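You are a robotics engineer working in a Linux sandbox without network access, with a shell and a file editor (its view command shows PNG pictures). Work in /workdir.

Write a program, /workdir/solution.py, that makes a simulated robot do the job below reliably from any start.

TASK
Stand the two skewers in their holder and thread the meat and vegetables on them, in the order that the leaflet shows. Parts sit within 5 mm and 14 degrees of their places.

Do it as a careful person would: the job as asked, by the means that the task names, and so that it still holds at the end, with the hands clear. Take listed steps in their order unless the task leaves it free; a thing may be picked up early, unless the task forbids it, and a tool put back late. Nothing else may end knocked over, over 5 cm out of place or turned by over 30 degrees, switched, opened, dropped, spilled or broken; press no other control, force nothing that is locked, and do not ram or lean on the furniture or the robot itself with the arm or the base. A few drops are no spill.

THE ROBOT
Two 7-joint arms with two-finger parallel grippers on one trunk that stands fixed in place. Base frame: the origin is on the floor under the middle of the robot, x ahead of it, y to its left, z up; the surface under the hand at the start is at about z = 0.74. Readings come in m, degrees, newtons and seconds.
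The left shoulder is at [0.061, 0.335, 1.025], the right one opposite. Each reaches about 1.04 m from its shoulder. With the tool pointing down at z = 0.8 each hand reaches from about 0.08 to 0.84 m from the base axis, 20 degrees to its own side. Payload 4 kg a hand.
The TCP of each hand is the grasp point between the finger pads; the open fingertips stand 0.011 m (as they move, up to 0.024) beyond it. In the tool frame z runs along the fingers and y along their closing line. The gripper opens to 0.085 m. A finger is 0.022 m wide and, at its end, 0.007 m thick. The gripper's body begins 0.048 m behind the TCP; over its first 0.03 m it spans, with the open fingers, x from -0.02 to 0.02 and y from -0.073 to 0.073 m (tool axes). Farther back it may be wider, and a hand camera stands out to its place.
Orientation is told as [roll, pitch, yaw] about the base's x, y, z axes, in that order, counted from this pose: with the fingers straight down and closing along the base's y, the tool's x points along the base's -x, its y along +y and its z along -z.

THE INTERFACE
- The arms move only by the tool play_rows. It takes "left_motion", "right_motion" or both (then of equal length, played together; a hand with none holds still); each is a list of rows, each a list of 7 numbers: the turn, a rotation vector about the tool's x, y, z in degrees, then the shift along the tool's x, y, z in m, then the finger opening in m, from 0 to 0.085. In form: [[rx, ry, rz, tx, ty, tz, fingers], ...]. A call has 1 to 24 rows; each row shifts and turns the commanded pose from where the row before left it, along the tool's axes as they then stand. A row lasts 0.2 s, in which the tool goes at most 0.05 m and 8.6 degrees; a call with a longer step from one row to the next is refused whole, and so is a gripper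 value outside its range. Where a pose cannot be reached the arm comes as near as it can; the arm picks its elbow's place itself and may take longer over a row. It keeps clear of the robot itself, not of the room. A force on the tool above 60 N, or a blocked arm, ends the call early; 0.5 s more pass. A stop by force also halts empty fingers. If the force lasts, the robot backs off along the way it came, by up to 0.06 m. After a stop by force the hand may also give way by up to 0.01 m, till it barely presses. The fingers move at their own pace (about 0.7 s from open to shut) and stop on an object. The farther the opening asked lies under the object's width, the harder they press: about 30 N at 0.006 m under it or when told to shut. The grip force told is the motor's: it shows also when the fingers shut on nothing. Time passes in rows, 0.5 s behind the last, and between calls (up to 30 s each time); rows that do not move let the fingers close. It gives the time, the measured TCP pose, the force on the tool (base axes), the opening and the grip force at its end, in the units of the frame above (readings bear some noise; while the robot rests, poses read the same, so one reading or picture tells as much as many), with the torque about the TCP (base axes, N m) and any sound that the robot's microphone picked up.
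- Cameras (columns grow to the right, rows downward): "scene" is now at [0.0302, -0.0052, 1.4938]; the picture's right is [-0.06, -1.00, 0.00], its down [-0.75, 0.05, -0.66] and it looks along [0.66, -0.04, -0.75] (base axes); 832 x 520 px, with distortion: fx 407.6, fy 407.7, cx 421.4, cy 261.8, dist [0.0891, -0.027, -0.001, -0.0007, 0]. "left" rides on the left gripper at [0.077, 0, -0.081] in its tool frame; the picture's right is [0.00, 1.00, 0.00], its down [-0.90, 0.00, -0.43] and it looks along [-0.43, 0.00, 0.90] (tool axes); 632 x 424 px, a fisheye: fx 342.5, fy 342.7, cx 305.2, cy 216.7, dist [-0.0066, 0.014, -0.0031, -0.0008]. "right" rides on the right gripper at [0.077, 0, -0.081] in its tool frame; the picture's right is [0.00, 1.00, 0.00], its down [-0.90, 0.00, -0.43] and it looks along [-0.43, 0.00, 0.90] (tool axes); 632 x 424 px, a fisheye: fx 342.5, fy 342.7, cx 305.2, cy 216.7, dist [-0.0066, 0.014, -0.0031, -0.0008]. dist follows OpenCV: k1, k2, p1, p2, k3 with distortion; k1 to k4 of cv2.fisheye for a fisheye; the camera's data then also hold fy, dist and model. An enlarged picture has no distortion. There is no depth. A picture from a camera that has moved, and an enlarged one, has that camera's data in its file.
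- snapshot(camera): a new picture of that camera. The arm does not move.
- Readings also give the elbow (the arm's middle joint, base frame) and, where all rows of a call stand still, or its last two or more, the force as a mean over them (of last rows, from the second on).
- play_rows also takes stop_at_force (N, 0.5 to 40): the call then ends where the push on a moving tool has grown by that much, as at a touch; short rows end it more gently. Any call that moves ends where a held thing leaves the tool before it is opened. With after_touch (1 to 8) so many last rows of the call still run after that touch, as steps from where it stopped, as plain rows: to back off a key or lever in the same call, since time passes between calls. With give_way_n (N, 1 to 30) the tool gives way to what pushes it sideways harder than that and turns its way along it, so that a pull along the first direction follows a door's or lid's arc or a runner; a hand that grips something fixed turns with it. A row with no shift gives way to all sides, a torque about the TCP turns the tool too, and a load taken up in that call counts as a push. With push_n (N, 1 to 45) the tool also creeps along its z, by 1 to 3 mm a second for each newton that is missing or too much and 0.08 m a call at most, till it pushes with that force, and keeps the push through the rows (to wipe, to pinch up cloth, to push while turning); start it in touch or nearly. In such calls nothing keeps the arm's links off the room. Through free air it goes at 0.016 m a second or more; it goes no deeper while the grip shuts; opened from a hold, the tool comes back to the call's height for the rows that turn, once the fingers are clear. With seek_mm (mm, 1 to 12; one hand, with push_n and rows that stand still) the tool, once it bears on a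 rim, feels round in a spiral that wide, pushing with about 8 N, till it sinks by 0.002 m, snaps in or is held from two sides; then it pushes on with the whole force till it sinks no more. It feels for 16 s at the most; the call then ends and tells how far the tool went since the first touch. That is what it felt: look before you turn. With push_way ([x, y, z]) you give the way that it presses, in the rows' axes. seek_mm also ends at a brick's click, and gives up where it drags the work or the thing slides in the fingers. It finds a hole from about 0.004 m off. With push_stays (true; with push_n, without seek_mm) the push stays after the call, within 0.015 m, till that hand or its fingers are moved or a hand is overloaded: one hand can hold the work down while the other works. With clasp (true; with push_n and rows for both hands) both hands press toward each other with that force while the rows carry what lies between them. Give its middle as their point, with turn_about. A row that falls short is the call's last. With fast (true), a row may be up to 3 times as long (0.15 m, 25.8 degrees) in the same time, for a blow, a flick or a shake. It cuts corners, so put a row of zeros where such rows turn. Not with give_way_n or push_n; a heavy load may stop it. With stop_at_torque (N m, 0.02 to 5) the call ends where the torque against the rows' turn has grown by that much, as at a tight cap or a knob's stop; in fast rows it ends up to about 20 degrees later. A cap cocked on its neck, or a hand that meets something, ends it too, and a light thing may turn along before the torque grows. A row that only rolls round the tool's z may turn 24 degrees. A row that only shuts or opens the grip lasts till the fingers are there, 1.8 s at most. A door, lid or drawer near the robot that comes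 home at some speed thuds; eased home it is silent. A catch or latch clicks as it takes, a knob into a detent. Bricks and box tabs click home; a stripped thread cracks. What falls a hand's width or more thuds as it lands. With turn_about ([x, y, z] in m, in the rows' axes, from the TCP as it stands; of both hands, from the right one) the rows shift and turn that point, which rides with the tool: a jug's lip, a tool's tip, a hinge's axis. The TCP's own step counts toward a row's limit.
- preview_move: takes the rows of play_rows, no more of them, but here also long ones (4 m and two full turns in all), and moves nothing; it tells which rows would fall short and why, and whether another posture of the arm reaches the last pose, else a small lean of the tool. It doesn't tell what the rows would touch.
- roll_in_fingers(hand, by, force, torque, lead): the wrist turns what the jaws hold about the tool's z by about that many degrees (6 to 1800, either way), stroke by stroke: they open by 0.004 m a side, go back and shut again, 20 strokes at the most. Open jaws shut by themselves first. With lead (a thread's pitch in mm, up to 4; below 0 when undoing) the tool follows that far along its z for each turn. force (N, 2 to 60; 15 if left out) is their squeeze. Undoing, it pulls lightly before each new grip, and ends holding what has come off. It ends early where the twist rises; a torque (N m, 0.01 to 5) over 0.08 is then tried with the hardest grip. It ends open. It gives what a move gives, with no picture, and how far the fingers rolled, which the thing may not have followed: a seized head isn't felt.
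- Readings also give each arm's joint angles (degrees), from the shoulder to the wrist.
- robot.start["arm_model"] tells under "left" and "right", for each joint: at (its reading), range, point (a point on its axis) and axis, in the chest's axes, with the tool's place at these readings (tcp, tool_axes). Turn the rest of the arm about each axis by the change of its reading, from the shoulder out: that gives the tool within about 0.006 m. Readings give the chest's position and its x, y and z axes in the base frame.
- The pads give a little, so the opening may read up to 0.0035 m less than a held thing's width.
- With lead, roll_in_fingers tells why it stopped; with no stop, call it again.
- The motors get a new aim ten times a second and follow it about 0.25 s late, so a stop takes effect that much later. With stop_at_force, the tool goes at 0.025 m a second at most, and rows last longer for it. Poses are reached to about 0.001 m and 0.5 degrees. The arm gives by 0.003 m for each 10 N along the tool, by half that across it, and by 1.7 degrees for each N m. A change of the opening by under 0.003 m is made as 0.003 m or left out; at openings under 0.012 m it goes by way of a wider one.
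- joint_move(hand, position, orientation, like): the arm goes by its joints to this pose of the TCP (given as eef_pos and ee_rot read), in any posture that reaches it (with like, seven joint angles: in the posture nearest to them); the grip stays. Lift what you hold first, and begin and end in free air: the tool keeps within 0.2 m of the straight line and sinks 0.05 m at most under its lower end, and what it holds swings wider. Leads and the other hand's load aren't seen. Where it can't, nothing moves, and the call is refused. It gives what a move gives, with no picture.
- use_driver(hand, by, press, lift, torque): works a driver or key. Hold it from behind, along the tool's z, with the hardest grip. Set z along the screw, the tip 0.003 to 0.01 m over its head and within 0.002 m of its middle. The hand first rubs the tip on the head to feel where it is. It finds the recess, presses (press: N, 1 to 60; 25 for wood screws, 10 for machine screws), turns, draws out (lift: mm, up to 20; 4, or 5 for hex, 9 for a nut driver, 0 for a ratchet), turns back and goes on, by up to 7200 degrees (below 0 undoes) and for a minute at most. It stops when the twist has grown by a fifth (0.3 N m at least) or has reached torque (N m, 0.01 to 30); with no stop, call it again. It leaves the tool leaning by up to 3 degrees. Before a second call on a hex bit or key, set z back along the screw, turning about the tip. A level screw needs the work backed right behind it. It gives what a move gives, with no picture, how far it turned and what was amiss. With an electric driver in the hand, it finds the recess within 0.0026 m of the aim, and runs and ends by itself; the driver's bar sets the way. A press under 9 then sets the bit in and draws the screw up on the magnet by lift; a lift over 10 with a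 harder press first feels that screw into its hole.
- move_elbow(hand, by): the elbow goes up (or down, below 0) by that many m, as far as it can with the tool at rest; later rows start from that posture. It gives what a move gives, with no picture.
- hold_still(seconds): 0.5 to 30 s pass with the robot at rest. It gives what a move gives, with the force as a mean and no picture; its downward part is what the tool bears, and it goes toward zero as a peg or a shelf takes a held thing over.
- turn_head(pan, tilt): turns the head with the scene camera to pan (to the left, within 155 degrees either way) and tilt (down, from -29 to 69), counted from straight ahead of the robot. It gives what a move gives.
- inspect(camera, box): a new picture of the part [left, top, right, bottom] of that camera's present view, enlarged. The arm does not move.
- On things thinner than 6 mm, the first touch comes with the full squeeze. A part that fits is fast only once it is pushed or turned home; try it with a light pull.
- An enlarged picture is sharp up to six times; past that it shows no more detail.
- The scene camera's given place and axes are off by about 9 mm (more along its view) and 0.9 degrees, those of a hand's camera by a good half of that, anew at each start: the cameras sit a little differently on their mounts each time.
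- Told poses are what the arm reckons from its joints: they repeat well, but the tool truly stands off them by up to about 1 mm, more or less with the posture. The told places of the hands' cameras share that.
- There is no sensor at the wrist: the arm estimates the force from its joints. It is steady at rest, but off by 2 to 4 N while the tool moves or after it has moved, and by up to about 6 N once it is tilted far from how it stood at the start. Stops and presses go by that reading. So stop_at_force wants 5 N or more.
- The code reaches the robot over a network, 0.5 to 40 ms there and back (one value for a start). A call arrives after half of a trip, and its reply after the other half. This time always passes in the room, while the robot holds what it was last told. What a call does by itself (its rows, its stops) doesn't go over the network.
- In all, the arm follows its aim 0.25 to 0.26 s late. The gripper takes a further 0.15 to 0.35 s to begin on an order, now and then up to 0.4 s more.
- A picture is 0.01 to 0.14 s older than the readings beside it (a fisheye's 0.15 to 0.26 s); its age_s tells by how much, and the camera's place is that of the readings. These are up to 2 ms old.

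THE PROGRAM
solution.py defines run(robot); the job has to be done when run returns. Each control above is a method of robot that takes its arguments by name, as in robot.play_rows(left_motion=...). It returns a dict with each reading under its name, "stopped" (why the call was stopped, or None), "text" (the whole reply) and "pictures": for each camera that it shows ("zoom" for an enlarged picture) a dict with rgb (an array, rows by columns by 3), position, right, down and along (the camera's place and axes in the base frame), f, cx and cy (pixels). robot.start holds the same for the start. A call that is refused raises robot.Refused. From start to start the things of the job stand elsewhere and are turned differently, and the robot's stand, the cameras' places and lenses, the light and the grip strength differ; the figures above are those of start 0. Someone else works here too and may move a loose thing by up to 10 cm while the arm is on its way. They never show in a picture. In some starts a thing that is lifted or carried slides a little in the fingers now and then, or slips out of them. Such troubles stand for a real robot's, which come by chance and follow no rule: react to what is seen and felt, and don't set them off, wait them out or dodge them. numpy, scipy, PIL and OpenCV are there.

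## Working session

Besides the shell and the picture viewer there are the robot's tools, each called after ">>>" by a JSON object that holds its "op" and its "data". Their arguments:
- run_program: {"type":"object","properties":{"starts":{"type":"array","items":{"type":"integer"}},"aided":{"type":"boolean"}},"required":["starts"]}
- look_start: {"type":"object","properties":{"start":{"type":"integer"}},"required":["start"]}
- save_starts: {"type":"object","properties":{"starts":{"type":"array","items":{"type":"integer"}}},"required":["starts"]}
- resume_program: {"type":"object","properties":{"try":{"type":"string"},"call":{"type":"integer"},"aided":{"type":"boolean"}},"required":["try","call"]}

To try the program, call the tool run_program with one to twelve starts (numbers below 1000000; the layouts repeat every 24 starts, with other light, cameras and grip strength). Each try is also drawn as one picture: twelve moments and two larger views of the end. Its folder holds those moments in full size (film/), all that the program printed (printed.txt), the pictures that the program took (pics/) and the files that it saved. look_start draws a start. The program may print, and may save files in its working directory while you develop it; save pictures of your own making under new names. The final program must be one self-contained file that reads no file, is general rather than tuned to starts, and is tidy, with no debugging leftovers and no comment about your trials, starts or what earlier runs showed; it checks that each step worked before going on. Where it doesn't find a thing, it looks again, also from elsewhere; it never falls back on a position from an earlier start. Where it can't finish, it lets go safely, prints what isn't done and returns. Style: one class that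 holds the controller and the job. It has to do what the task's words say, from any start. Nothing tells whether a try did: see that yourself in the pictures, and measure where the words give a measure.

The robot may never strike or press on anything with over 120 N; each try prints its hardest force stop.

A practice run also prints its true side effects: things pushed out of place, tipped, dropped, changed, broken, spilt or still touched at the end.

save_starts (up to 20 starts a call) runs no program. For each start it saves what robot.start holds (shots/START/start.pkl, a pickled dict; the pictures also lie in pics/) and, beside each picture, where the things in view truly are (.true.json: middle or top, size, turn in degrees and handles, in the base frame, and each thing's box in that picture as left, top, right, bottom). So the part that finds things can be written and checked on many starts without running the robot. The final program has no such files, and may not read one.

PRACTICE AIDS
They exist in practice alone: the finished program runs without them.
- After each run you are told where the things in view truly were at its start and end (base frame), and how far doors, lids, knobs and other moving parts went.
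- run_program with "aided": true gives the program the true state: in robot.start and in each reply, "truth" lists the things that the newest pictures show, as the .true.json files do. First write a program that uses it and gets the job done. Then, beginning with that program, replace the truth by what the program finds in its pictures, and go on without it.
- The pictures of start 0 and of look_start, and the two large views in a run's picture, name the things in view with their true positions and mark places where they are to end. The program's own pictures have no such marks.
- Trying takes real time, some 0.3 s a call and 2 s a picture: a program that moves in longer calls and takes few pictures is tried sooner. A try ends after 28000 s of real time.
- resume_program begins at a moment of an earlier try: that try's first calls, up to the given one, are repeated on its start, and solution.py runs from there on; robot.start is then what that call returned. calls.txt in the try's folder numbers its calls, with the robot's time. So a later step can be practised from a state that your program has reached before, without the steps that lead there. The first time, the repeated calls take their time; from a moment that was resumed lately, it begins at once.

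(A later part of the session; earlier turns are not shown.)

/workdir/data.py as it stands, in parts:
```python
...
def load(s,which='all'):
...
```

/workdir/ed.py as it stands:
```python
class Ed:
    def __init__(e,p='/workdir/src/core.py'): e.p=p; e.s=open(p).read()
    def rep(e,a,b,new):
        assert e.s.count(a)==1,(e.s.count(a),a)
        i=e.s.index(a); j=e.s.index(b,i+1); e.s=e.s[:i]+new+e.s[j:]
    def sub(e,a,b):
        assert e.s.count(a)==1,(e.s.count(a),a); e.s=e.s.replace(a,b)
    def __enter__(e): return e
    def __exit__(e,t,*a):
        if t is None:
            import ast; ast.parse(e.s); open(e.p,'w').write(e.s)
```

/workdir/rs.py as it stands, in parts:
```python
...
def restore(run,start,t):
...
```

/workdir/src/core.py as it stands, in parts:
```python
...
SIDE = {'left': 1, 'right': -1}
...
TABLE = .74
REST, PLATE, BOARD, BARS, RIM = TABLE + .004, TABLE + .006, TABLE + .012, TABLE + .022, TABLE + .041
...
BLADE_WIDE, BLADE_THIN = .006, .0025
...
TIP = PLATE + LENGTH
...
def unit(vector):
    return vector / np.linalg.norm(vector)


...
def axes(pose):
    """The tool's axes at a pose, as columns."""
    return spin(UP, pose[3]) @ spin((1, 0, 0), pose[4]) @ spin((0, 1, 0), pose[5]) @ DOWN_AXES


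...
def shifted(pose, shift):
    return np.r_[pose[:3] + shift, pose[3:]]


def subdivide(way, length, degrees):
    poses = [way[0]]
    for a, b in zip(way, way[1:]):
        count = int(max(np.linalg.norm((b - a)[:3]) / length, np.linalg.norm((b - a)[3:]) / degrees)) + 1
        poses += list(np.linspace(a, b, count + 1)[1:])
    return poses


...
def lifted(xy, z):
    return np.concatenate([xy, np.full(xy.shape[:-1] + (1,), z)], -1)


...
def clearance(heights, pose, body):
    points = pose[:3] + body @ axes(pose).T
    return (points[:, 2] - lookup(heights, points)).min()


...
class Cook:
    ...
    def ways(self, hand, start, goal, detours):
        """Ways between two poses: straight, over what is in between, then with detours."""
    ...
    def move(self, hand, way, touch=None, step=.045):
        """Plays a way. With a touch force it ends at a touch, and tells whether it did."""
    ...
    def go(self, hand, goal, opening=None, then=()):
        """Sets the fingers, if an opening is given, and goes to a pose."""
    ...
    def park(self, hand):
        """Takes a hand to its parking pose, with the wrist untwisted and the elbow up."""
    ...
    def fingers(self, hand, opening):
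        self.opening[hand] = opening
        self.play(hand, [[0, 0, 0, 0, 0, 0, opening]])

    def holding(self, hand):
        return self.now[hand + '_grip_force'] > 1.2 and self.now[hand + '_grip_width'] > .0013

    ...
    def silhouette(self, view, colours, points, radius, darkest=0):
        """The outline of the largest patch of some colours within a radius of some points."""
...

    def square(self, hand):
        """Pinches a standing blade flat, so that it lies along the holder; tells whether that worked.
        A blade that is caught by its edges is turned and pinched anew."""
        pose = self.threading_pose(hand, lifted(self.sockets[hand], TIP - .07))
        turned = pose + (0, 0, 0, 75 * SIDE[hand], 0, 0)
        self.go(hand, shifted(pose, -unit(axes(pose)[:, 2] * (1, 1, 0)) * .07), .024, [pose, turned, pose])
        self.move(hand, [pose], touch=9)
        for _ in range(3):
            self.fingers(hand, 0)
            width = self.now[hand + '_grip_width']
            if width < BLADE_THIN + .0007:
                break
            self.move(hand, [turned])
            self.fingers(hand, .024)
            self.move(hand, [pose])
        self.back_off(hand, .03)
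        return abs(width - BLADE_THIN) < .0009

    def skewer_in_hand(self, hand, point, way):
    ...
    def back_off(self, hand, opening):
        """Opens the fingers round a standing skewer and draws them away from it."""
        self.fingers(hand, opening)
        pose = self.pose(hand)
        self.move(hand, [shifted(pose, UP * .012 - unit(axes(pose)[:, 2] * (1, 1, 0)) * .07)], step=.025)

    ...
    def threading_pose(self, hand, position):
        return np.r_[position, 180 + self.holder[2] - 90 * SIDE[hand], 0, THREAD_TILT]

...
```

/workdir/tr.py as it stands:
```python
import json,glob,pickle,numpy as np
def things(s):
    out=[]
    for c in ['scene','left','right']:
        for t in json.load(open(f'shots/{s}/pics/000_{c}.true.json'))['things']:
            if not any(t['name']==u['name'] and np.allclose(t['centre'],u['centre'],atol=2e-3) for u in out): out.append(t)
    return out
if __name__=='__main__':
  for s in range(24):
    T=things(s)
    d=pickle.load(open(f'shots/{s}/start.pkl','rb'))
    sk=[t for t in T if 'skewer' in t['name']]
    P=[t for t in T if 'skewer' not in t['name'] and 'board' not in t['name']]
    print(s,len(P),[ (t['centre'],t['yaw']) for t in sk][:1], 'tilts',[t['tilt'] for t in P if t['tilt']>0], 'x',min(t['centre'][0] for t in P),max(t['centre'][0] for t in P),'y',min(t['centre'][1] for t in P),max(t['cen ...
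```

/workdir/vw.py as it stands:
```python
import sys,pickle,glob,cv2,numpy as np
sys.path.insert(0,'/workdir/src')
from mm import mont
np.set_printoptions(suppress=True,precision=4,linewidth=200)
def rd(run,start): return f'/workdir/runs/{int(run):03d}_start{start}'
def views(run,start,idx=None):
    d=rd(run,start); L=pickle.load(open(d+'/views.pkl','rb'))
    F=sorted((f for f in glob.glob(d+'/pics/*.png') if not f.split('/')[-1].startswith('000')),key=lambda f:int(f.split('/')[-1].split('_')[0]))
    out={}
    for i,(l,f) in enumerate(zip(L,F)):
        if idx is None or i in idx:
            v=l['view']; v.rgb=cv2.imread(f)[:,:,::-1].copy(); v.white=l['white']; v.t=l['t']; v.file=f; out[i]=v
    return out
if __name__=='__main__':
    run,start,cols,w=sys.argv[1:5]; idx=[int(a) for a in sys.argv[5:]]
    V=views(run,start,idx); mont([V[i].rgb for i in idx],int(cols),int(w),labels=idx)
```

```bash
cd /workdir; python - <<'E'
from ed import Ed
with Ed() as e:
    e.sub("sights.append(self.silhouette(view, ('handle', 'chicken'), ends, .026, .55))","sights.append(self.silhouette(view, ('handle',), ends, .026, .55))")
    e.sub("""        low, high = np.transpose(self.arms[hand]['range']) + [[6, 6, 6, 15, 6, 6, 6], [-6] * 7]
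""","""        low, high = np.transpose(self.arms[hand]['range']) + [[6, 6, 6, 15, 6, 6, 6], [-6] * 7]
        low, high = np.minimum(low, joints), np.maximum(high, joints)
""")
    e.sub("""        least = min(.01, clearance(heights, start, body) - .001)
        for way in self.ways(hand, start, goal, detours) if clearance(heights, goal, body) > .01 else ():
            if any(clearance(heights, pose, body) < (least if np.linalg.norm((pose - start)[:3]) < .07 else .01)
                   for pose in subdivide(way, .015, 5)):
                continue
""","""        least = min(.01, clearance(heights, start, body) - .001)

        def free(pose):
            leaving = np.linalg.norm((pose - start)[:3]) < .07 or np.allclose(pose[:2], start[:2])
            return clearance(heights, pose, body) >= (least if leaving else .01)

        for way in self.ways(hand, start, goal, detours) if clearance(heights, goal, body) > .01 else ():
            if not all(map(free, subdivide(way, .015, 5))):
                continue
""")
    e.sub("""            elif pose[2] < TABLE + .06:
""","""            elif pose[2] < RIM + .025 or self.holding(hand):
""")
E
python - <<'E'
from rs import *
f,c,S=restore(35,13,367)
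c.opening['right']=0
c.park('right'); print(c.pose('right'))
E
for s in 0 7; do grep -n -B14 "carried slipped" runs/035_start$s/out.txt | cut -c1-210; done
```

```text
[  0.67  -0.53   1.05 180.     0.    22.  ]
112-   {kind=lamb centre=[744.1 27.5 756.3] flat=False tilt=12 yaw=50} TRUE [0.745, 0.027, 0.756] err [-0.9 0.5 0.3] yaw -131.0 tilt 12
113-138/201 > plan_move {kind=lamb centre=[744.1 27.5 756.3] flat=False tilt=12 yaw=50} left True
114-  202 -> ({hand=left pose=[741.0 25.8 772.6|231 5 15] width=0.0296 hold=0.0073 put_tilt=25.5573 cost=0.2426}, [746.9 186.1 782.7|110 0 26])
115-138/202 > take {kind=lamb centre=[744.1 27.5 756.3] flat=False tilt=12 yaw=50} {hand=left pose=[741.0 25.8 772.6|231 5 15] width=0.0296 hold=0.0073 put_tilt=25.5573 cost=0.2426}
116-   fingers l (0.0386) 0.0389 0.1
117-   mv 144 l 12 [738.0 28.2 817.4|231 5 15] err [-0.3 0.6 -0.3] q [ 35  69  22  33  -8  72 -78] ey 0.11 g 38.9 0.1 
118-   pic 33 left (632, 632)
119-   mv 146 l 1 [741.6 26.1 772.6|231 5 15] err [0.2 0.5 -0.5] q [ 35  73  22  33  -8  68 -78] ey 0.10 g 38.9 0.0 
120-   fingers l (0.0251) 0.0284 10.8
121-   fingers l (0.0251) 0.0284 10.9
122-   mv 150 l 1 [738.7 28.5 817.4|231 5 15] err [-0.3 -0.7 -0.4] q [ 35  69  22  34  -7  71 -78] ey 0.11 g 28.4 10.7 
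123-150/215 > put left [746.9 186.1 782.7|110 0 26]
124-   !! ['stopped in row 9 (left hand): the held thing left the tool; the commanded pose is now the measured one'] F [-0.1, -1.3, 0.9] g 0.0251 0.2
125-   fingers l (0.0251) 0.0251 0.0
126:TROUBLE what the left hand carried slipped out
--
220-   {middle=[660.0 -71.6 761.9] way=[660.5 748.1 -64.1] strength=0.22624028} TRUE [0.714, -0.013, 0.753] err [-0.5 2.0 3.7] yaw 111.0 tilt 96
221-234/327 > plan_standing {middle=[660.0 -71.6 761.9] way=[660.5 748.1 -64.1] strength=0.22624028} ((-20, 0.0080), (-20, 0.0050), (-10, 0.0050))
222-  327 -> None
223-234/327 > plan_laying {middle=[660.0 -71.6 761.9] way=[660.5 748.1 -64.1] strength=0.22624028}
224-  327 -> {hand=right pose=[663.4 -67.8 779.3|229 0 -4] width=0.0140 way=[1000.0 -0.0 0.0] laid=[603.7 -27.7 788.8|90 0 0]}
225-   mv 237 l 10 [670.0 330.2 1050.0|180 0 22] err [0.9 -0.2 0.8] q [-1 26 -2 75  1 56  0] ey 0.34 g 85.3 0.0 
226-   fingers r (0.0320) 0.0321 0.0
227-   mv 241 r 13 [663.4 -67.8 824.3|229 0 -4] err [0.8 -0.0 0.5] q [ 17  65 -24  42  23  80  15] ey -0.23 g 32.1 0.1 
228-   mv 244 r 1 [663.4 -67.8 779.3|229 0 -4] err [-0.2 0.1 -0.0] q [ 17  67 -23  45  24  75  14] ey -0.22 g 32.1 0.1 
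229-   fingers r (0) 0.0149 29.7
230-   mv 247 r 1 [663.4 -67.8 824.3|229 0 -4] err [0.6 -0.4 0.1] q [ 17  65 -25  42  25  80  15] ey -0.23 g 14.3 29.8 
231-247/338 > put right [603.7 -27.7 788.8|90 0 0]
232-   !! ['heard: thud', 'stopped in row 21 (right hand): the held thing left the tool; the commanded pose is now the measured one'] F [-0.5, 0.6, 0.5] g 0.0 24.2
233-   fingers r (0) 0.0 24.4
234:TROUBLE what the right hand carried slipped out
210-   {middle=[695.2 -161.2 796.7] way=[719.5 625.4 -301.9] strength=0.14198574} TRUE [0.754, -0.111, 0.773] err [-0.5 0.4 -0.7] yaw -53.0 tilt 107
211-245/341 > plan_standing {middle=[695.2 -161.2 796.7] way=[719.5 625.4 -301.9] strength=0.14198574} ((-20, 0.0080), (-20, 0.0050), (-10, 0.0050))
212-  341 -> None
213-245/341 > plan_laying {middle=[695.2 -161.2 796.7] way=[719.5 625.4 -301.9] strength=0.14198574}
214-  341 -> {hand=right pose=[698.7 -158.2 813.2|221 0 -3] width=0.0140 way=[965.9 0.0 258.8] laid=[602.7 -122.4 790.7|90 0 15]}
215-   mv 248 l 10 [670.0 229.8 1050.0|180 0 22] err [1.0 0.6 -0.7] q [18 28 12 74 -3 57 -7] ey 0.27 g 84.8 0.0 
216-   fingers r (0.0320) 0.032 0.1
217-   mv 252 r 13 [698.7 -158.2 858.2|221 0 -3] err [-0.3 -0.7 -2.1] q [ 12  61 -13  42  12  80  20] ey -0.26 g 32.0 0.1 
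218-   mv 255 r 1 [698.7 -158.2 813.2|221 0 -3] err [0.2 -0.3 -0.2] q [ 12  64 -12  44  12  76  20] ey -0.26 g 32.0 0.1 
219-   fingers r (0) 0.0149 38.1
220-   mv 258 r 1 [698.7 -158.2 858.2|221 0 -3] err [0.1 0.4 -0.1] q [ 12  61 -13  41  12  81  21] ey -0.26 g 14.9 38.3 
221-258/354 > put right [602.7 -122.4 790.7|90 0 15]
222-   !! ['stopped in row 10 (right hand): the held thing left the tool; the commanded pose is now the measured one'] F [0.0, 0.7, 0.9] g 0.0 30.5
223-   fingers r (0) 0.0 30.7
224:TROUBLE what the right hand carried slipped out
```

```bash
cd /workdir; cp src/core.py src/core_036.py; cat all.sh st.sh b.sh; time ./all.sh 0 1 2 3 4 5 6 7 8 9 10 11 12 13 14 15 16 17 18 19 20 21 22 23 2>&1 | cut -c1-220
```

```text
#!/bin/bash
export OMP_NUM_THREADS=1 OPENBLAS_NUM_THREADS=1
printf "%s\n" "$@" | xargs -P2 -I{} sh -c 'timeout 400 python3 oracle.py {} 2>&1 | grep -v "^Both" | uniq -c | tail -8 | cut -c1-200 > v/res{}.txt'
for n in "$@"; do cat v/res$n.txt; done
#!/bin/bash
export OMP_NUM_THREADS=1 OPENBLAS_NUM_THREADS=1
printf "%s\n" "$@" | xargs -P2 -I{} sh -c 'timeout 900 python3 stress.py {} 2>&1 | grep -v "^Both" | uniq -c | tail -8 | cut -c1-200 > v/res{}.txt'
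for n in "$@"; do cat v/res$n.txt; done
#!/bin/bash
# dev build: core + logging wrapper + optional extra line
cat src/core.py src/devwrap.py > solution.py; echo "$1" >> solution.py; python3 -c "import ast;ast.parse(open('solution.py').read())"
      1 0 y0 -0.1 t 960 real 33 moves 13 jm 5 hits [] wall 0.597 strays 7
      2 the left arm has no free way
      1 1 y0 -0.05 t 854 real 38 moves 9 jm 7 hits [('left', array([-25.,  90., -92.,  87., -87., -32., 177.])), ('left', array([ -24.,   94.,  -97.,   80., -102.,  -38.,  200.]))] wall 0.593 strays 2
      9 the left arm has no free way
      1 2 y0 -0.15 t 914 real 49 moves 10 jm 5 hits [('left', array([  39.,   50.,    9.,   93., -179.,   22.,  171.])), ('left', array([  49.,   52.,   20.,   92., -193.,   19.,  171.]))] wall 0.595 
     10 the left arm has no free way
      1 3 y0 -0.1 t 907 real 50 moves 9 jm 9 hits [('left', array([ -19.,   89.,  -89.,   78., -107.,  -31.,  197.])), ('left', array([ -17.,   93.,  -97.,   70., -115.,  -42.,  215.]))] wall 0.590 st
      1 4 y0 -0.1 t 770 real 17 moves 7 jm 6 hits [] wall 0.592 strays 2
      1 5 y0 -0.05 t 825 real 31 moves 9 jm 5 hits [] wall 0.590 strays 0
      1 6 y0 -0.1 t 802 real 22 moves 8 jm 5 hits [] wall 0.577 strays 2
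      1 7 y0 -0.2 t 810 real 24 moves 9 jm 5 hits [] wall 0.585 strays 3
      1 8 y0 -0.1 t 743 real 19 moves 6 jm 4 hits [] wall 0.590 strays 2
      1 9 y0 -0.05 t 813 real 26 moves 7 jm 6 hits [] wall 0.582 strays 2
      1 10 y0 -0.1 t 881 real 31 moves 10 jm 7 hits [] wall 0.595 strays 2
      1 11 y0 -0.1 t 788 real 25 moves 7 jm 5 hits [] wall 0.571 strays 3
      8 the left arm has no free way
      1 12 y0 -0.1 t 891 real 46 moves 8 jm 9 hits [('left', array([ -19.,   87.,  -86.,   78., -111.,  -28.,  199.])), ('left', array([ -17.,   92.,  -95.,   70., -118.,  -40.,  217.]))] wall 0.628 s
      1 13 y0 -0.1 t 768 real 21 moves 6 jm 4 hits [] wall 0.596 strays 1
      1 14 y0 -0.1 t 863 real 25 moves 9 jm 6 hits [] wall 0.593 strays 1
      1 15 y0 -0.05 t 832 real 22 moves 7 jm 8 hits [] wall 0.572 strays 3
      1 16 y0 -0.1 t 797 real 26 moves 7 jm 6 hits [] wall 0.595 strays 0
      1 17 y0 -0.2 t 836 real 23 moves 8 jm 4 hits [('left', array([  59.,   57.,   31.,   84., -187.,   12.,  156.])), ('left', array([  67.,   61.,   43.,   81., -197.,    4.,  152.]))] wall 0.588 s
      2 the left arm has no free way
      1 18 y0 -0.05 t 841 real 27 moves 7 jm 7 hits [('left', array([-25.,  89., -90.,  87., -88., -30., 177.])), ('left', array([ -24.,   93.,  -96.,   80., -104.,  -37.,  201.]))] wall 0.593 strays 
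      1 19 y0 -0.1 t 896 real 32 moves 11 jm 7 hits [] wall 0.584 strays 1
      1 20 y0 -0.1 t 801 real 22 moves 7 jm 7 hits [] wall 0.579 strays 0
      1 21 y0 -0.1 t 889 real 33 moves 10 jm 5 hits [] wall 0.584 strays 1
      1 22 y0 -0.1 t 861 real 28 moves 10 jm 5 hits [] wall 0.578 strays 2
      1 23 y0 -0.1 t 878 real 27 moves 10 jm 6 hits [] wall 0.584 strays 3
real	6m4.138s
user	11m42.977s
sys	0m1.564s
```

```bash
cd /workdir; cat oracle.py; cat fake.py; python - <<'E'
import pickle,numpy as np
s=pickle.load(open('shots/0/start.pkl','rb')); print(s['arm_model']['left']['range'])
E
```

```text
from fake import *
from types import SimpleNamespace as NS
import time
C.stripe=lambda v,a,b,w,s:(2,(a+b)/2)
class Oracle(C.Cook):
    def setup(c,n):
        c.n=n; c.T=[NS(kind=[k for k in C.FOOD if k in t['name']][0],centre=np.array(t['centre']),axes=C.spin(C.UP,t['yaw'])) for t in things(n) if any(k in t['name'] for k in C.FOOD)]
        c.S=[NS(middle=np.array(t['centre'])+(0,.081,0),way=np.array([0,-1.,0]),eye=np.array([.03,0,1.49])) for t in things(n) if 'beech' in t['name']]; c.moves=0; c.log=[]
    def prepare(c):
        for h in C.SIDE: c.raise_elbow(h)
        for h in C.SIDE: c.park(h)
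        furnish(c,c.n); y0=c.holder[1]
        c.ground[c.holder_area((-.04,-.11),(.04,.11))&(c.ground<.75)]=C.PLATE
        for b in (.076,-.065): c.ground[C.footprint([(x,y0+b+e) for x in (.535,.625) for e in (-.013,.013)])]=C.BARS
        for t in things(c.n):
            if 'board' in t['name']: c.ground[C.footprint([np.array(t['centre'])+C.spin(C.UP,t['yaw'])@(a,b,0) for a in (-.122,.122) for b in (-.122,.122)])]=C.BOARD
        for p in c.T:
            p.centre[2]=c.ground[C.footprint(p.centre,.008)].max()+C.FOOD[p.kind][0][2]
    def survey(c,w):
        for h in C.SIDE: c.park(h)
        c.pieces=[NS(kind=p.kind,centre=p.centre.copy(),axes=None,true=p) for p in c.T]; c.skewers=list(c.S)
    def zoom(c,cam,pts,m):
        p,R=c.carrier(cam); return NS(place=p+R@c.mounts[cam][0])
    def sight(c,v,*a): return NS(view=v,slot=1)
    silhouette=sight
    def locate(c,p,s): c.set_pose(p,p.true.centre.copy(),p.true.axes)
    def fit_piece(c,k,s,centre,g,st=0): return centre,g[0]
    def fit_handle(c,s,m,w,f): return m,w
    def locate_skewer(c,k,s): pass
    def skewer_in_hand(c,h,p,w): return p,w
    def square(c,h): super().square(h); return True
    def slot_in_hand(c,h,k,e): return e
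    def pinch(c,h,p): c.fingers(h,.028)
    strays=0
    def follow(c,h,st):
        r=super().follow(h,st); c.strays+=not r; return r
    def stands(c,s): return s in getattr(c,'stood',())
    def set_in_socket(c,g): super().set_in_socket(g); c.stood=[*getattr(c,'stood',()),g.socket]
    def share(c,*a): return 1
    def take(c,p,g):
        super().take(p,g); c.T=[t for t in c.T if t is not p.true]; P=c.pose(g.hand); R=C.axes(P); c.inh=(p.kind,(p.centre-P[:3])@R,R.T@getattr(g,'turned',p.axes))
    def put(c,h,pose):
        super().put(h,pose); k,o,A=c.inh; R=C.axes(pose); ce=pose[:3]+R@o; ce[2]=C.lookup(c.ground,ce)+C.FOOD[k][0][2]
        c.T.append(NS(kind=k,centre=ce,axes=C.spin(C.UP,C.bearing((R@A)[:,0])))); c.moves+=1
    def stand(c,s):
        super().stand(s); c.S=[x for x in c.S if x is not s]
    def move(c,h,way,**k):
        r=super().move(h,way,**k); c.log.append(f"{c.now['t']:.0f} {h[0]} {len(way)} {np.round(way[-1]*[1e3,1e3,1e3,1,1,1]).astype(int)} {qs(c,h)} ey {c.now[h+'_elbow'][1]:.2f}"); return r
def sim(n):
    f=Fake(n); c=Oracle(f); c.setup(n); t=time.time(); c.run()
    print(n,'y0',y0of(n),'t',round(f.t),'real',round(time.time()-t),'moves',c.moves,'jm',f.jm,'hits',f.hit[:2],'wall %.3f'%f.wall,'strays',c.strays,flush=True); return c
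if __name__=='__main__':
    for n in sys.argv[1:]:
        c=sim(int(n)); open(f'v/sim{n}.txt','w').write('\n'.join(c.log))
"""Kinematic stand-in for the robot: no pictures, no contacts."""
import os,sys,pickle,copy,numpy as np,cv2
sys.path.insert(0,'/workdir/src')
import core as C
from scipy.spatial.transform import Rotation
from tr import things
np.set_printoptions(suppress=True,precision=3,linewidth=200)
class Refused(Exception): pass
class Fake:
    Refused=Refused
    def __init__(s,n,now=None):
        s.start=pickle.load(open(f'/workdir/shots/{n%24}/start.pkl','rb')); s.k=C.Cook(s)
        now=now or s.start
        s.q={h:np.array(now[h+'_joint angles'],float) for h in C.SIDE}; s.t=0; s.w={h:.085 for h in C.SIDE}; s.hit=[]; s.jm=0; w=float(os.environ.get('W',1)); s.W=np.array([1,1,1,1,w,w,w]); s.y0=y0of(n); s.wall=0
    def reply(s):
        r={'t':s.t,'stopped':None,'text':''}
        for h in C.SIDE:
            p,R,J,e=s.k.kinematics(h,s.q[h])
            r.update({h+'_eef_pos':p,h+'_ee_rot':Rotation.from_matrix(R@C.DOWN_AXES).as_euler('xyz',degrees=True),h+'_joint angles':s.q[h].copy(),h+'_elbow':e,h+'_grip_width':max(s.w[h],.006),h+'_grip_force':30. if s.w[h]==0 else 7.5,h+'_wrist_force':[0,0,0]})
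        return r
    def track(s,h,p,R,q=None):
        q=s.q[h] if q is None else q
        for _ in range(3):
            tp,tR,J,e=s.k.kinematics(h,q); err=np.r_[p-tp,cv2.Rodrigues(R@tR.T)[0][:,0]]
            JW=J/s.W; q=q+np.degrees(JW.T@np.linalg.solve(J@JW.T+1e-5*np.eye(6),err))
        return q
    def play_rows(s,left_motion=None,right_motion=None,**k):
        h='left' if left_motion else 'right'; p,R,_,_=s.k.kinematics(h,s.q[h])
        for r in left_motion or right_motion:
            for _ in range(2):
                p=p+R@np.array(r[3:6])/2 if _==0 else p+d; d=R@np.array(r[3:6])/2 if _==0 else d
                R=R@C.spin(r[:3],.5); s.q[h]=s.track(h,p,R)
            lo,hi=np.transpose(s.k.arms[h]['range'])
            if (s.q[h]<lo).any() or (s.q[h]>hi).any(): s.hit.append((h,s.q[h].round()))
            s.wall=max(s.wall,abs(s.k.kinematics(h,s.q[h])[3][1]-s.y0))
            s.w[h]=r[6]; s.t+=.2
        s.t+=.5; return s.reply()
    def move_elbow(s,hand,by):
        h=hand; p,R,J,e=s.k.kinematics(h,s.q[h]); z=e[2]+by; lo,hi=np.transpose(s.k.arms[h]['range'])
        for _ in range(150 if abs(s.q[h][5])>3 else 0):
            _,_,J,e=s.k.kinematics(h,s.q[h]); n=np.linalg.svd(J)[2][-1]
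            c=[s.track(h,p,R,s.q[h]+n*g) for g in (2,-2)]; c=[q for q in c if (q>lo).all() and (q<hi).all()]
            if not c: break
            q=min(c,key=lambda q:abs(s.k.kinematics(h,q)[3][2]-z))
            if abs(s.k.kinematics(h,q)[3][2]-z)>abs(e[2]-z)-float(os.environ.get('E',.0006)): break
            s.q[h]=q
        s.t+=1.5; return s.reply()
    def joint_move(s,hand,position,orientation,like):
        R=Rotation.from_euler('xyz',orientation,degrees=True).as_matrix()@C.DOWN_AXES; q=np.array(like,float)
        for _ in range(5): q=s.track(hand,np.array(position),R,q)
        s.q[hand]=q; s.t+=8; s.jm+=1; return s.reply()
    def hold_still(s,seconds): s.t+=seconds; return s.reply()
def y0of(n): return round([t for t in things(n%24) if 'beech' in t['name']][0]['centre'][1]+.003,2)
def cook(n):
    f=Fake(n); c=C.Cook(f); return f,c
def furnish(c,n):
    y0=y0of(n); c.holder=np.array([.72,y0,0.]); c.sockets={h:np.array([.72,y0+.06*s]) for h,s in C.SIDE.items()}
    g=c.ground; g[C.footprint([(.535,y0-.1),(.625,y0-.1),(.625,y0+.1),(.535,y0+.1)])]=C.REST
    for h in C.SIDE: g[C.footprint(c.sockets[h],.0115)]=C.RIM
    l=C.footprint([(.86,y0-.22),(1.1,y0-.22),(1.1,y0+.2),(.86,y0+.2)]); g[l]=.74+np.minimum(.025+2.1*.002*l.cumsum(0),.275)[l]
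def qs(c,h): return str(np.round(c.joints(h)).astype(int))
[[-175.0, 175.0], [-126.0, 126.0], [-175.0, 175.0], [2.0, 145.0], [-175.0, 175.0], [-117.0, 117.0], [-175.0, 175.0]]
```

```bash
cd /workdir; python - <<'E'
from ed import Ed
with Ed() as e:
    e.sub("""        low, high = np.minimum(low, joints), np.maximum(high, joints)
""","")
E
./all.sh 1 17 2 3 | cut -c1-220
```

```text
     17 the left arm has no free way
      1 Not done: only 1 of the skewers stand, and no food is threaded
      1 1 y0 -0.05 t 209 real 35 moves 3 jm 0 hits [('left', array([-25.,  90., -92.,  87., -87., -32., 177.])), ('left', array([ -24.,   94.,  -97.,   80., -102.,  -38.,  200.]))] wall 0.588 strays 0
      1 17 y0 -0.2 t 836 real 24 moves 8 jm 4 hits [('left', array([  59.,   57.,   31.,   84., -187.,   12.,  156.])), ('left', array([  67.,   61.,   43.,   81., -197.,    4.,  152.]))] wall 0.588 s
     17 the left arm has no free way
      1 Not done: only 1 of the skewers stand, and no food is threaded
      1 2 y0 -0.15 t 213 real 38 moves 3 jm 0 hits [('left', array([  39.,   50.,    9.,   93., -179.,   22.,  171.])), ('left', array([  49.,   52.,   20.,   92., -193.,   19.,  171.]))] wall 0.896 s
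     17 the left arm has no free way
      1 Not done: only 1 of the skewers stand, and no food is threaded
      1 3 y0 -0.1 t 158 real 29 moves 1 jm 0 hits [('left', array([ -19.,   89.,  -89.,   78., -107.,  -31.,  197.])), ('left', array([ -17.,   93.,  -97.,   70., -115.,  -42.,  215.]))] wall 0.590 st
```

```bash
cd /workdir; python - <<'E'
from ed import Ed
with Ed() as e:
    e.sub("""        low, high = np.transpose(self.arms[hand]['range']) + [[6, 6, 6, 15, 6, 6, 6], [-6] * 7]
""","""        low, high = np.transpose(self.arms[hand]['range']) + [[6, 6, 6, 15, 6, 6, 6], [-6] * 7]
        low, high = np.minimum(low, joints), np.maximum(high, joints)
""")
E
tail -14 v/sim1.txt; echo; tail -12 v/sim2.txt; echo; tail -8 v/sim3.txt
```

```text
185 l 1 [ 429  807  713   89   28 -105] [ 7308 -2690 -5347  2609 -1346   -63 -4382] ey 0.40
187 r 1 [ 634   10 1295  180    0   70] [  58   18   11   77 -116  -48  102] ey -0.22
188 l 1 [ 450  807  753   89   28 -105] [ 7312 -2685 -5347  2612 -1352   -67 -4374] ey 0.43
190 r 1 [ 634   10 1340  180    0   70] [  56   18    9   69 -122  -52  112] ey -0.23
192 l 1 [ 471  807  792   89   28 -105] [ 7316 -2680 -5348  2615 -1357   -70 -4368] ey 0.46
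194 r 1 [ 634   10 1385  180    0   70] [  55   19    8   59 -126  -57  120] ey -0.22
196 l 1 [ 493  806  832   89   28 -105] [ 7320 -2675 -5349  2616 -1362   -74 -4362] ey 0.48
198 r 1 [ 634   10 1430  180    0   70] [  53   21    6   47 -131  -63  129] ey -0.21
200 l 1 [ 514  806  872   89   28 -105] [ 7324 -2670 -5351  2616 -1366   -78 -4358] ey 0.50
202 r 1 [ 634   10 1475  180    0   70] [  52   26    5   30 -134  -71  139] ey -0.19
204 l 1 [ 535  806  911   89   28 -105] [ 7328 -2664 -5353  2616 -1369   -80 -4354] ey 0.52
206 r 1 [ 634   10 1520  180    0   70] [  50   35    8    4 -142  -84  152] ey -0.15
208 l 1 [ 556  806  951   89   28 -105] [ 7331 -2659 -5354  2615 -1372   -83 -4350] ey 0.54
209 r 1 [ 629    8 1554  181    0   70] [ -93   45 -167  444 -188   94 -131] ey -0.63
192 l 1 [-484  903 1183   68  -40  173] [ -97 -264  263  299   80  300   94] ey 0.75
194 r 1 [ 634  -90 1340  180    0   70] [ 96  39 111  83 -48  39  10] ey -0.06
196 l 1 [-511  914 1217   68  -40  173] [-101 -267  264  306   81  302   98] ey 0.74
198 r 1 [ 634  -90 1385  180    0   70] [ 93  37 113  74 -46  46   7] ey -0.07
200 l 1 [-537  925 1252   68  -40  173] [-106 -270  264  315   81  304  103] ey 0.73
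202 r 1 [ 634  -90 1430  180    0   70] [ 89  36 112  64 -44  54   3] ey -0.08
204 l 1 [-564  936 1287   68  -40  173] [-112 -273  263  328   79  305  111] ey 0.71
205 r 1 [ 634  -90 1475  180    0   70] [ 82  33 110  51 -43  62  -1] ey -0.10
207 l 1 [-590  946 1321   68  -40  173] [-128 -273  254  362   75  302  134] ey 0.65
209 r 1 [ 634  -90 1520  180    0   70] [ 70  31 105  34 -44  72  -6] ey -0.13
211 l 1 [-616  956 1357   68  -40  173] [-103 -279  277  301   75  321   98] ey 0.73
213 r 1 [ 634  -90 1565  180    0   70] [ 89  33 123  54 -43  73   9] ey -0.10
145 l 1 [  75  352 1484   25    2 -168] [  22   24 -158 -200   24 -148  405] ey 0.28
147 r 1 [ 634  -40 1430  180    0   70] [  57   15   17   56 -137  -57  132] ey -0.24
149 l 1 [  75  351 1529   25    2 -168] [  24   33 -164 -209   19 -129  404] ey 0.25
151 r 1 [ 634  -40 1475  180    0   70] [  54   18   16   42 -142  -64  140] ey -0.23
152 l 1 [  76  350 1574   25    2 -168] [  24   38 -167 -217   16 -116  403] ey 0.24
154 r 1 [ 634  -40 1520  180    0   70] [  49   25   14   20 -148  -76  150] ey -0.20
156 l 1 [  76  349 1619   25    2 -168] [  24   40 -168 -225   15 -106  402] ey 0.24
158 r 1 [ 634  -40 1565  180    0   70] [  43   26  -22   16 -118  -82  149] ey -0.21
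```

```bash
cd /workdir; sed -i "s/30. if s.w\[h\]==0 else 7.5/30. if s.w[h]==0 else 7.5*(s.w[h]==.028)/" fake.py; for n in 1 2 3; do grep -n -m1 -B12 -A2 -E " (1[7-9][0-9]|2[0-9][0-9])\] ey" v/sim$n.txt; echo; done
```

```text
41-110 r 7 [712  -4 897 241   0  70] [  5  55  -4  92  70 -51 -32] ey -0.30
42-113 r 9 [704  10 892 180   0  70] [ 53  54  15  98 -58 -42  17] ey -0.06
43-114 r 1 [704  10 880 180   0  70] [ 53  56  15  98 -57 -43  16] ey -0.05
44-115 r 1 [704  10 833 180   0  70] [ 53  62  14  96 -54 -46  11] ey -0.04
45-117 r 1 [634  10 845 180   0  70] [ 58  58  12 107 -57 -52   8] ey -0.03
46-123 l 20 [720  80 890  90   0  60] [-14  71 -37  52 -28  65 103] ey 0.44
47-124 l 1 [720  10 890  90   0  60] [ -8  71 -37  51 -29  60 101] ey 0.39
48-128 l 1 [720  10 890 165   0  60] [ -6  76 -75 100 -38 -69  82] ey 0.38
49-131 l 1 [720  10 890  90   0  60] [ -7  70 -32  51 -35  62 103] ey 0.38
50-135 l 1 [720  10 890 165   0  60] [ -7  81 -80 100 -36 -73  87] ey 0.39
51-139 l 1 [720  10 890  90   0  60] [ -4  69 -23  51 -44  64 107] ey 0.36
52-142 l 1 [720  10 890 165   0  60] [ -7  94 -96 100 -28 -83 102] ey 0.39
53:146 l 1 [720  10 890  90   0  60] [ -14   97 -111   51 -122  -68  242] ey 0.45
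54-148 l 1 [720  80 902  90   0  60] [ -20   97 -112   51 -123  -74  244] ey 0.49
55-150 l 1 [720  80 947  90   0  60] [ -20   93 -113   50 -125  -76  242] ey 0.48

41-112 r 2 [ 672 -115  869  181    0   38] [ 37  40  17 100  34   8 -58] ey -0.17
42-115 r 9 [ 711 -103  897  233    0   70] [ 17  55  27 102  59 -73 -36] ey -0.24
43-117 r 8 [704 -90 892 180   0  70] [ 57  55  35 111 -31 -39 -16] ey -0.04
44-118 r 1 [704 -90 880 180   0  70] [ 57  57  34 111 -31 -40 -17] ey -0.04
45-119 r 1 [704 -90 833 180   0  70] [ 56  63  32 110 -32 -44 -19] ey -0.02
46-122 r 1 [634 -90 845 180   0  70] [ 63  60  31 121 -36 -50 -21] ey -0.01
47-127 l 20 [720 -20 890  90   0  60] [ -4  71 -33  50 -33  59 101] ey 0.37
48-129 l 1 [720 -90 890  90   0  60] [  3  73 -33  45 -34  57  97] ey 0.32
49-132 l 1 [720 -90 890 165   0  60] [  9  75 -69  87 -43 -68  80] ey 0.28
50-136 l 1 [720 -90 890  90   0  60] [  4  71 -27  46 -40  58  99] ey 0.31
51-140 l 1 [720 -90 890 165   0  60] [  7  79 -76  87 -39 -72  85] ey 0.29
52-143 l 1 [720 -90 890  90   0  60] [  7  70 -18  46 -50  61 102] ey 0.29
53:147 l 1 [720 -90 890 165   0  60] [  60   55   33   89 -207   13  171] ey 0.03
54-150 l 1 [720 -90 890  90   0  60] [  -4   94 -105   45 -126  -61  241] ey 0.37
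55-152 l 1 [720 -20 902  90   0  60] [ -12   94 -106   49 -127  -65  242] ey 0.43

22-61 r 7 [711 -53 897 237   0  70] [  7  53   5  97  66 -58 -31] ey -0.29
23-64 r 9 [704 -40 892 180   0  70] [ 51  53  19 105 -47 -43   7] ey -0.07
24-65 r 1 [704 -40 880 180   0  70] [ 51  54  18 105 -46 -44   6] ey -0.07
25-66 r 1 [704 -40 833 180   0  70] [ 50  60  17 103 -45 -48   2] ey -0.05
26-68 r 1 [634 -40 845 180   0  70] [ 56  57  15 114 -48 -54  -1] ey -0.04
27-73 l 14 [720  30 890  90   0  60] [-10  71 -36  52 -30  62 102] ey 0.40
28-74 l 1 [720 -40 890  90   0  60] [ -3  72 -36  49 -30  58  99] ey 0.36
29-78 l 1 [720 -40 890 165   0  60] [  1  75 -72  94 -40 -69  80] ey 0.33
30-81 l 1 [720 -40 890  90   0  60] [ -2  71 -30  49 -37  59 101] ey 0.35
31-85 l 1 [720 -40 890 165   0  60] [  0  79 -78  94 -38 -72  85] ey 0.34
32-89 l 1 [720 -40 890  90   0  60] [  1  69 -22  49 -45  62 104] ey 0.33
33-92 l 1 [720 -40 890 165   0  60] [  0  84 -83  94 -35 -76  90] ey 0.34
34:96 l 1 [720 -40 890  90   0  60] [ -10   95 -107   48 -125  -64  241] ey 0.41
35-98 l 1 [720  30 902  90   0  60] [ -16   95 -108   51 -126  -69  243] ey 0.46
36-100 l 1 [720  30 947  90   0  60] [ -16   91 -109   50 -128  -71  241] ey 0.46
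```

```bash
cd /workdir; grep -h -A9 "> square" runs/03[45]_start*/out.txt | grep "fingers . (0)" | awk '{print $4}' | sort | uniq -c; python - <<'E'
from ed import Ed
with Ed() as e:
    e.rep('''    def square(self, hand):''','''    def skewer_in_hand''','''    def square(self, hand):
        """Pinches a standing blade flat, so that it lies along the holder; tells whether there is one.
        A blade that is caught by its edges is turned for the next try."""
        pose = self.threading_pose(hand, lifted(self.sockets[hand], TIP - .07))
        turned = pose + (0, 0, 0, 75 * SIDE[hand], 0, 0)
        self.go(hand, shifted(pose, -unit(axes(pose)[:, 2] * (1, 1, 0)) * .07), .024, [pose, turned, pose])
        self.move(hand, [pose], touch=9)
        self.fingers(hand, 0)
        width = self.now[hand + '_grip_width']
        if width > BLADE_THIN + .0009:
            self.move(hand, [turned])
            self.fingers(hand, .024)
            self.move(hand, [pose])
            raise RuntimeError('the %s blade stood askew' % hand)
        self.back_off(hand, .03)
        return width > BLADE_THIN - .0009

''')
with Ed('oracle.py') as e:
    e.sub("    def square(c,h): super().square(h); return True\n","")
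with Ed('fake.py') as e:
    e.sub("h+'_grip_width':max(s.w[h],.006)","h+'_grip_width':max(s.w[h],.0025 if abs(p[2]-.89)<.001 and abs(R[2,2]+.5)<.01 and not (os.environ.get('ASKEW') and s.rng.random()<.5) else .006)")
    e.sub("s.wall=0\n","s.wall=0; s.rng=np.random.default_rng(n)\n")
E
sed -n '/def square/,/def skewer_in_hand/p' src/core.py | tail -5; ASKEW=1 ./all.sh 1 2 3 12 17 18 | cut -c1-220
```

```text
      6 0.0023
     11 0.0024
      2 0.0059
            raise RuntimeError('the %s blade stood askew' % hand)
        self.back_off(hand, .03)
        return width > BLADE_THIN - .0009

    def skewer_in_hand(self, hand, point, way):
      1 the left blade stood askew
      2 the right blade stood askew
      1 1 y0 -0.05 t 849 real 34 moves 9 jm 7 hits [] wall 0.585 strays 1
      1 the right blade stood askew
      1 2 y0 -0.15 t 818 real 27 moves 10 jm 4 hits [] wall 0.595 strays 1
      1 the right blade stood askew
      1 3 y0 -0.1 t 803 real 24 moves 9 jm 7 hits [] wall 0.578 strays 2
      2 the left blade stood askew
      1 12 y0 -0.1 t 839 real 28 moves 8 jm 8 hits [] wall 0.597 strays 1
      1 the right blade stood askew
      1 17 y0 -0.2 t 800 real 22 moves 8 jm 4 hits [] wall 0.588 strays 4
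      2 the left blade stood askew
      1 18 y0 -0.05 t 816 real 21 moves 7 jm 7 hits [] wall 0.590 strays 1
```

```bash
cd /workdir; cp src/core.py src/core_036.py; ./b.sh "_OPT['stop']=lambda s: s.now['t']>2600 or len(_TROUBLE)>25"; tail -2 solution.py; (./all.sh 0 1 2 3 4 5 6 7 8 9 10 11 12 13 14 15 16 17 18 19 20 21 22 23 > v/o0.txt 2>&1; ./st.sh o4 o17 s1 s2 s3 s4 s5 s6 s7 s8 b1 b2 b3 b4 > v/o1.txt 2>&1) > /dev/null 2>&1 &
```

```text
    print('t %.0f real %.0f pics %d' % (c.now['t'], _tm.time() - _T0, len(_LOG)), 'standing', len(c.standing), 'threaded', [len(v) for v in c.threaded.values()], _TROUBLE[:14], err[-400:])
_OPT['stop']=lambda s: s.now['t']>2600 or len(_TROUBLE)>25
```

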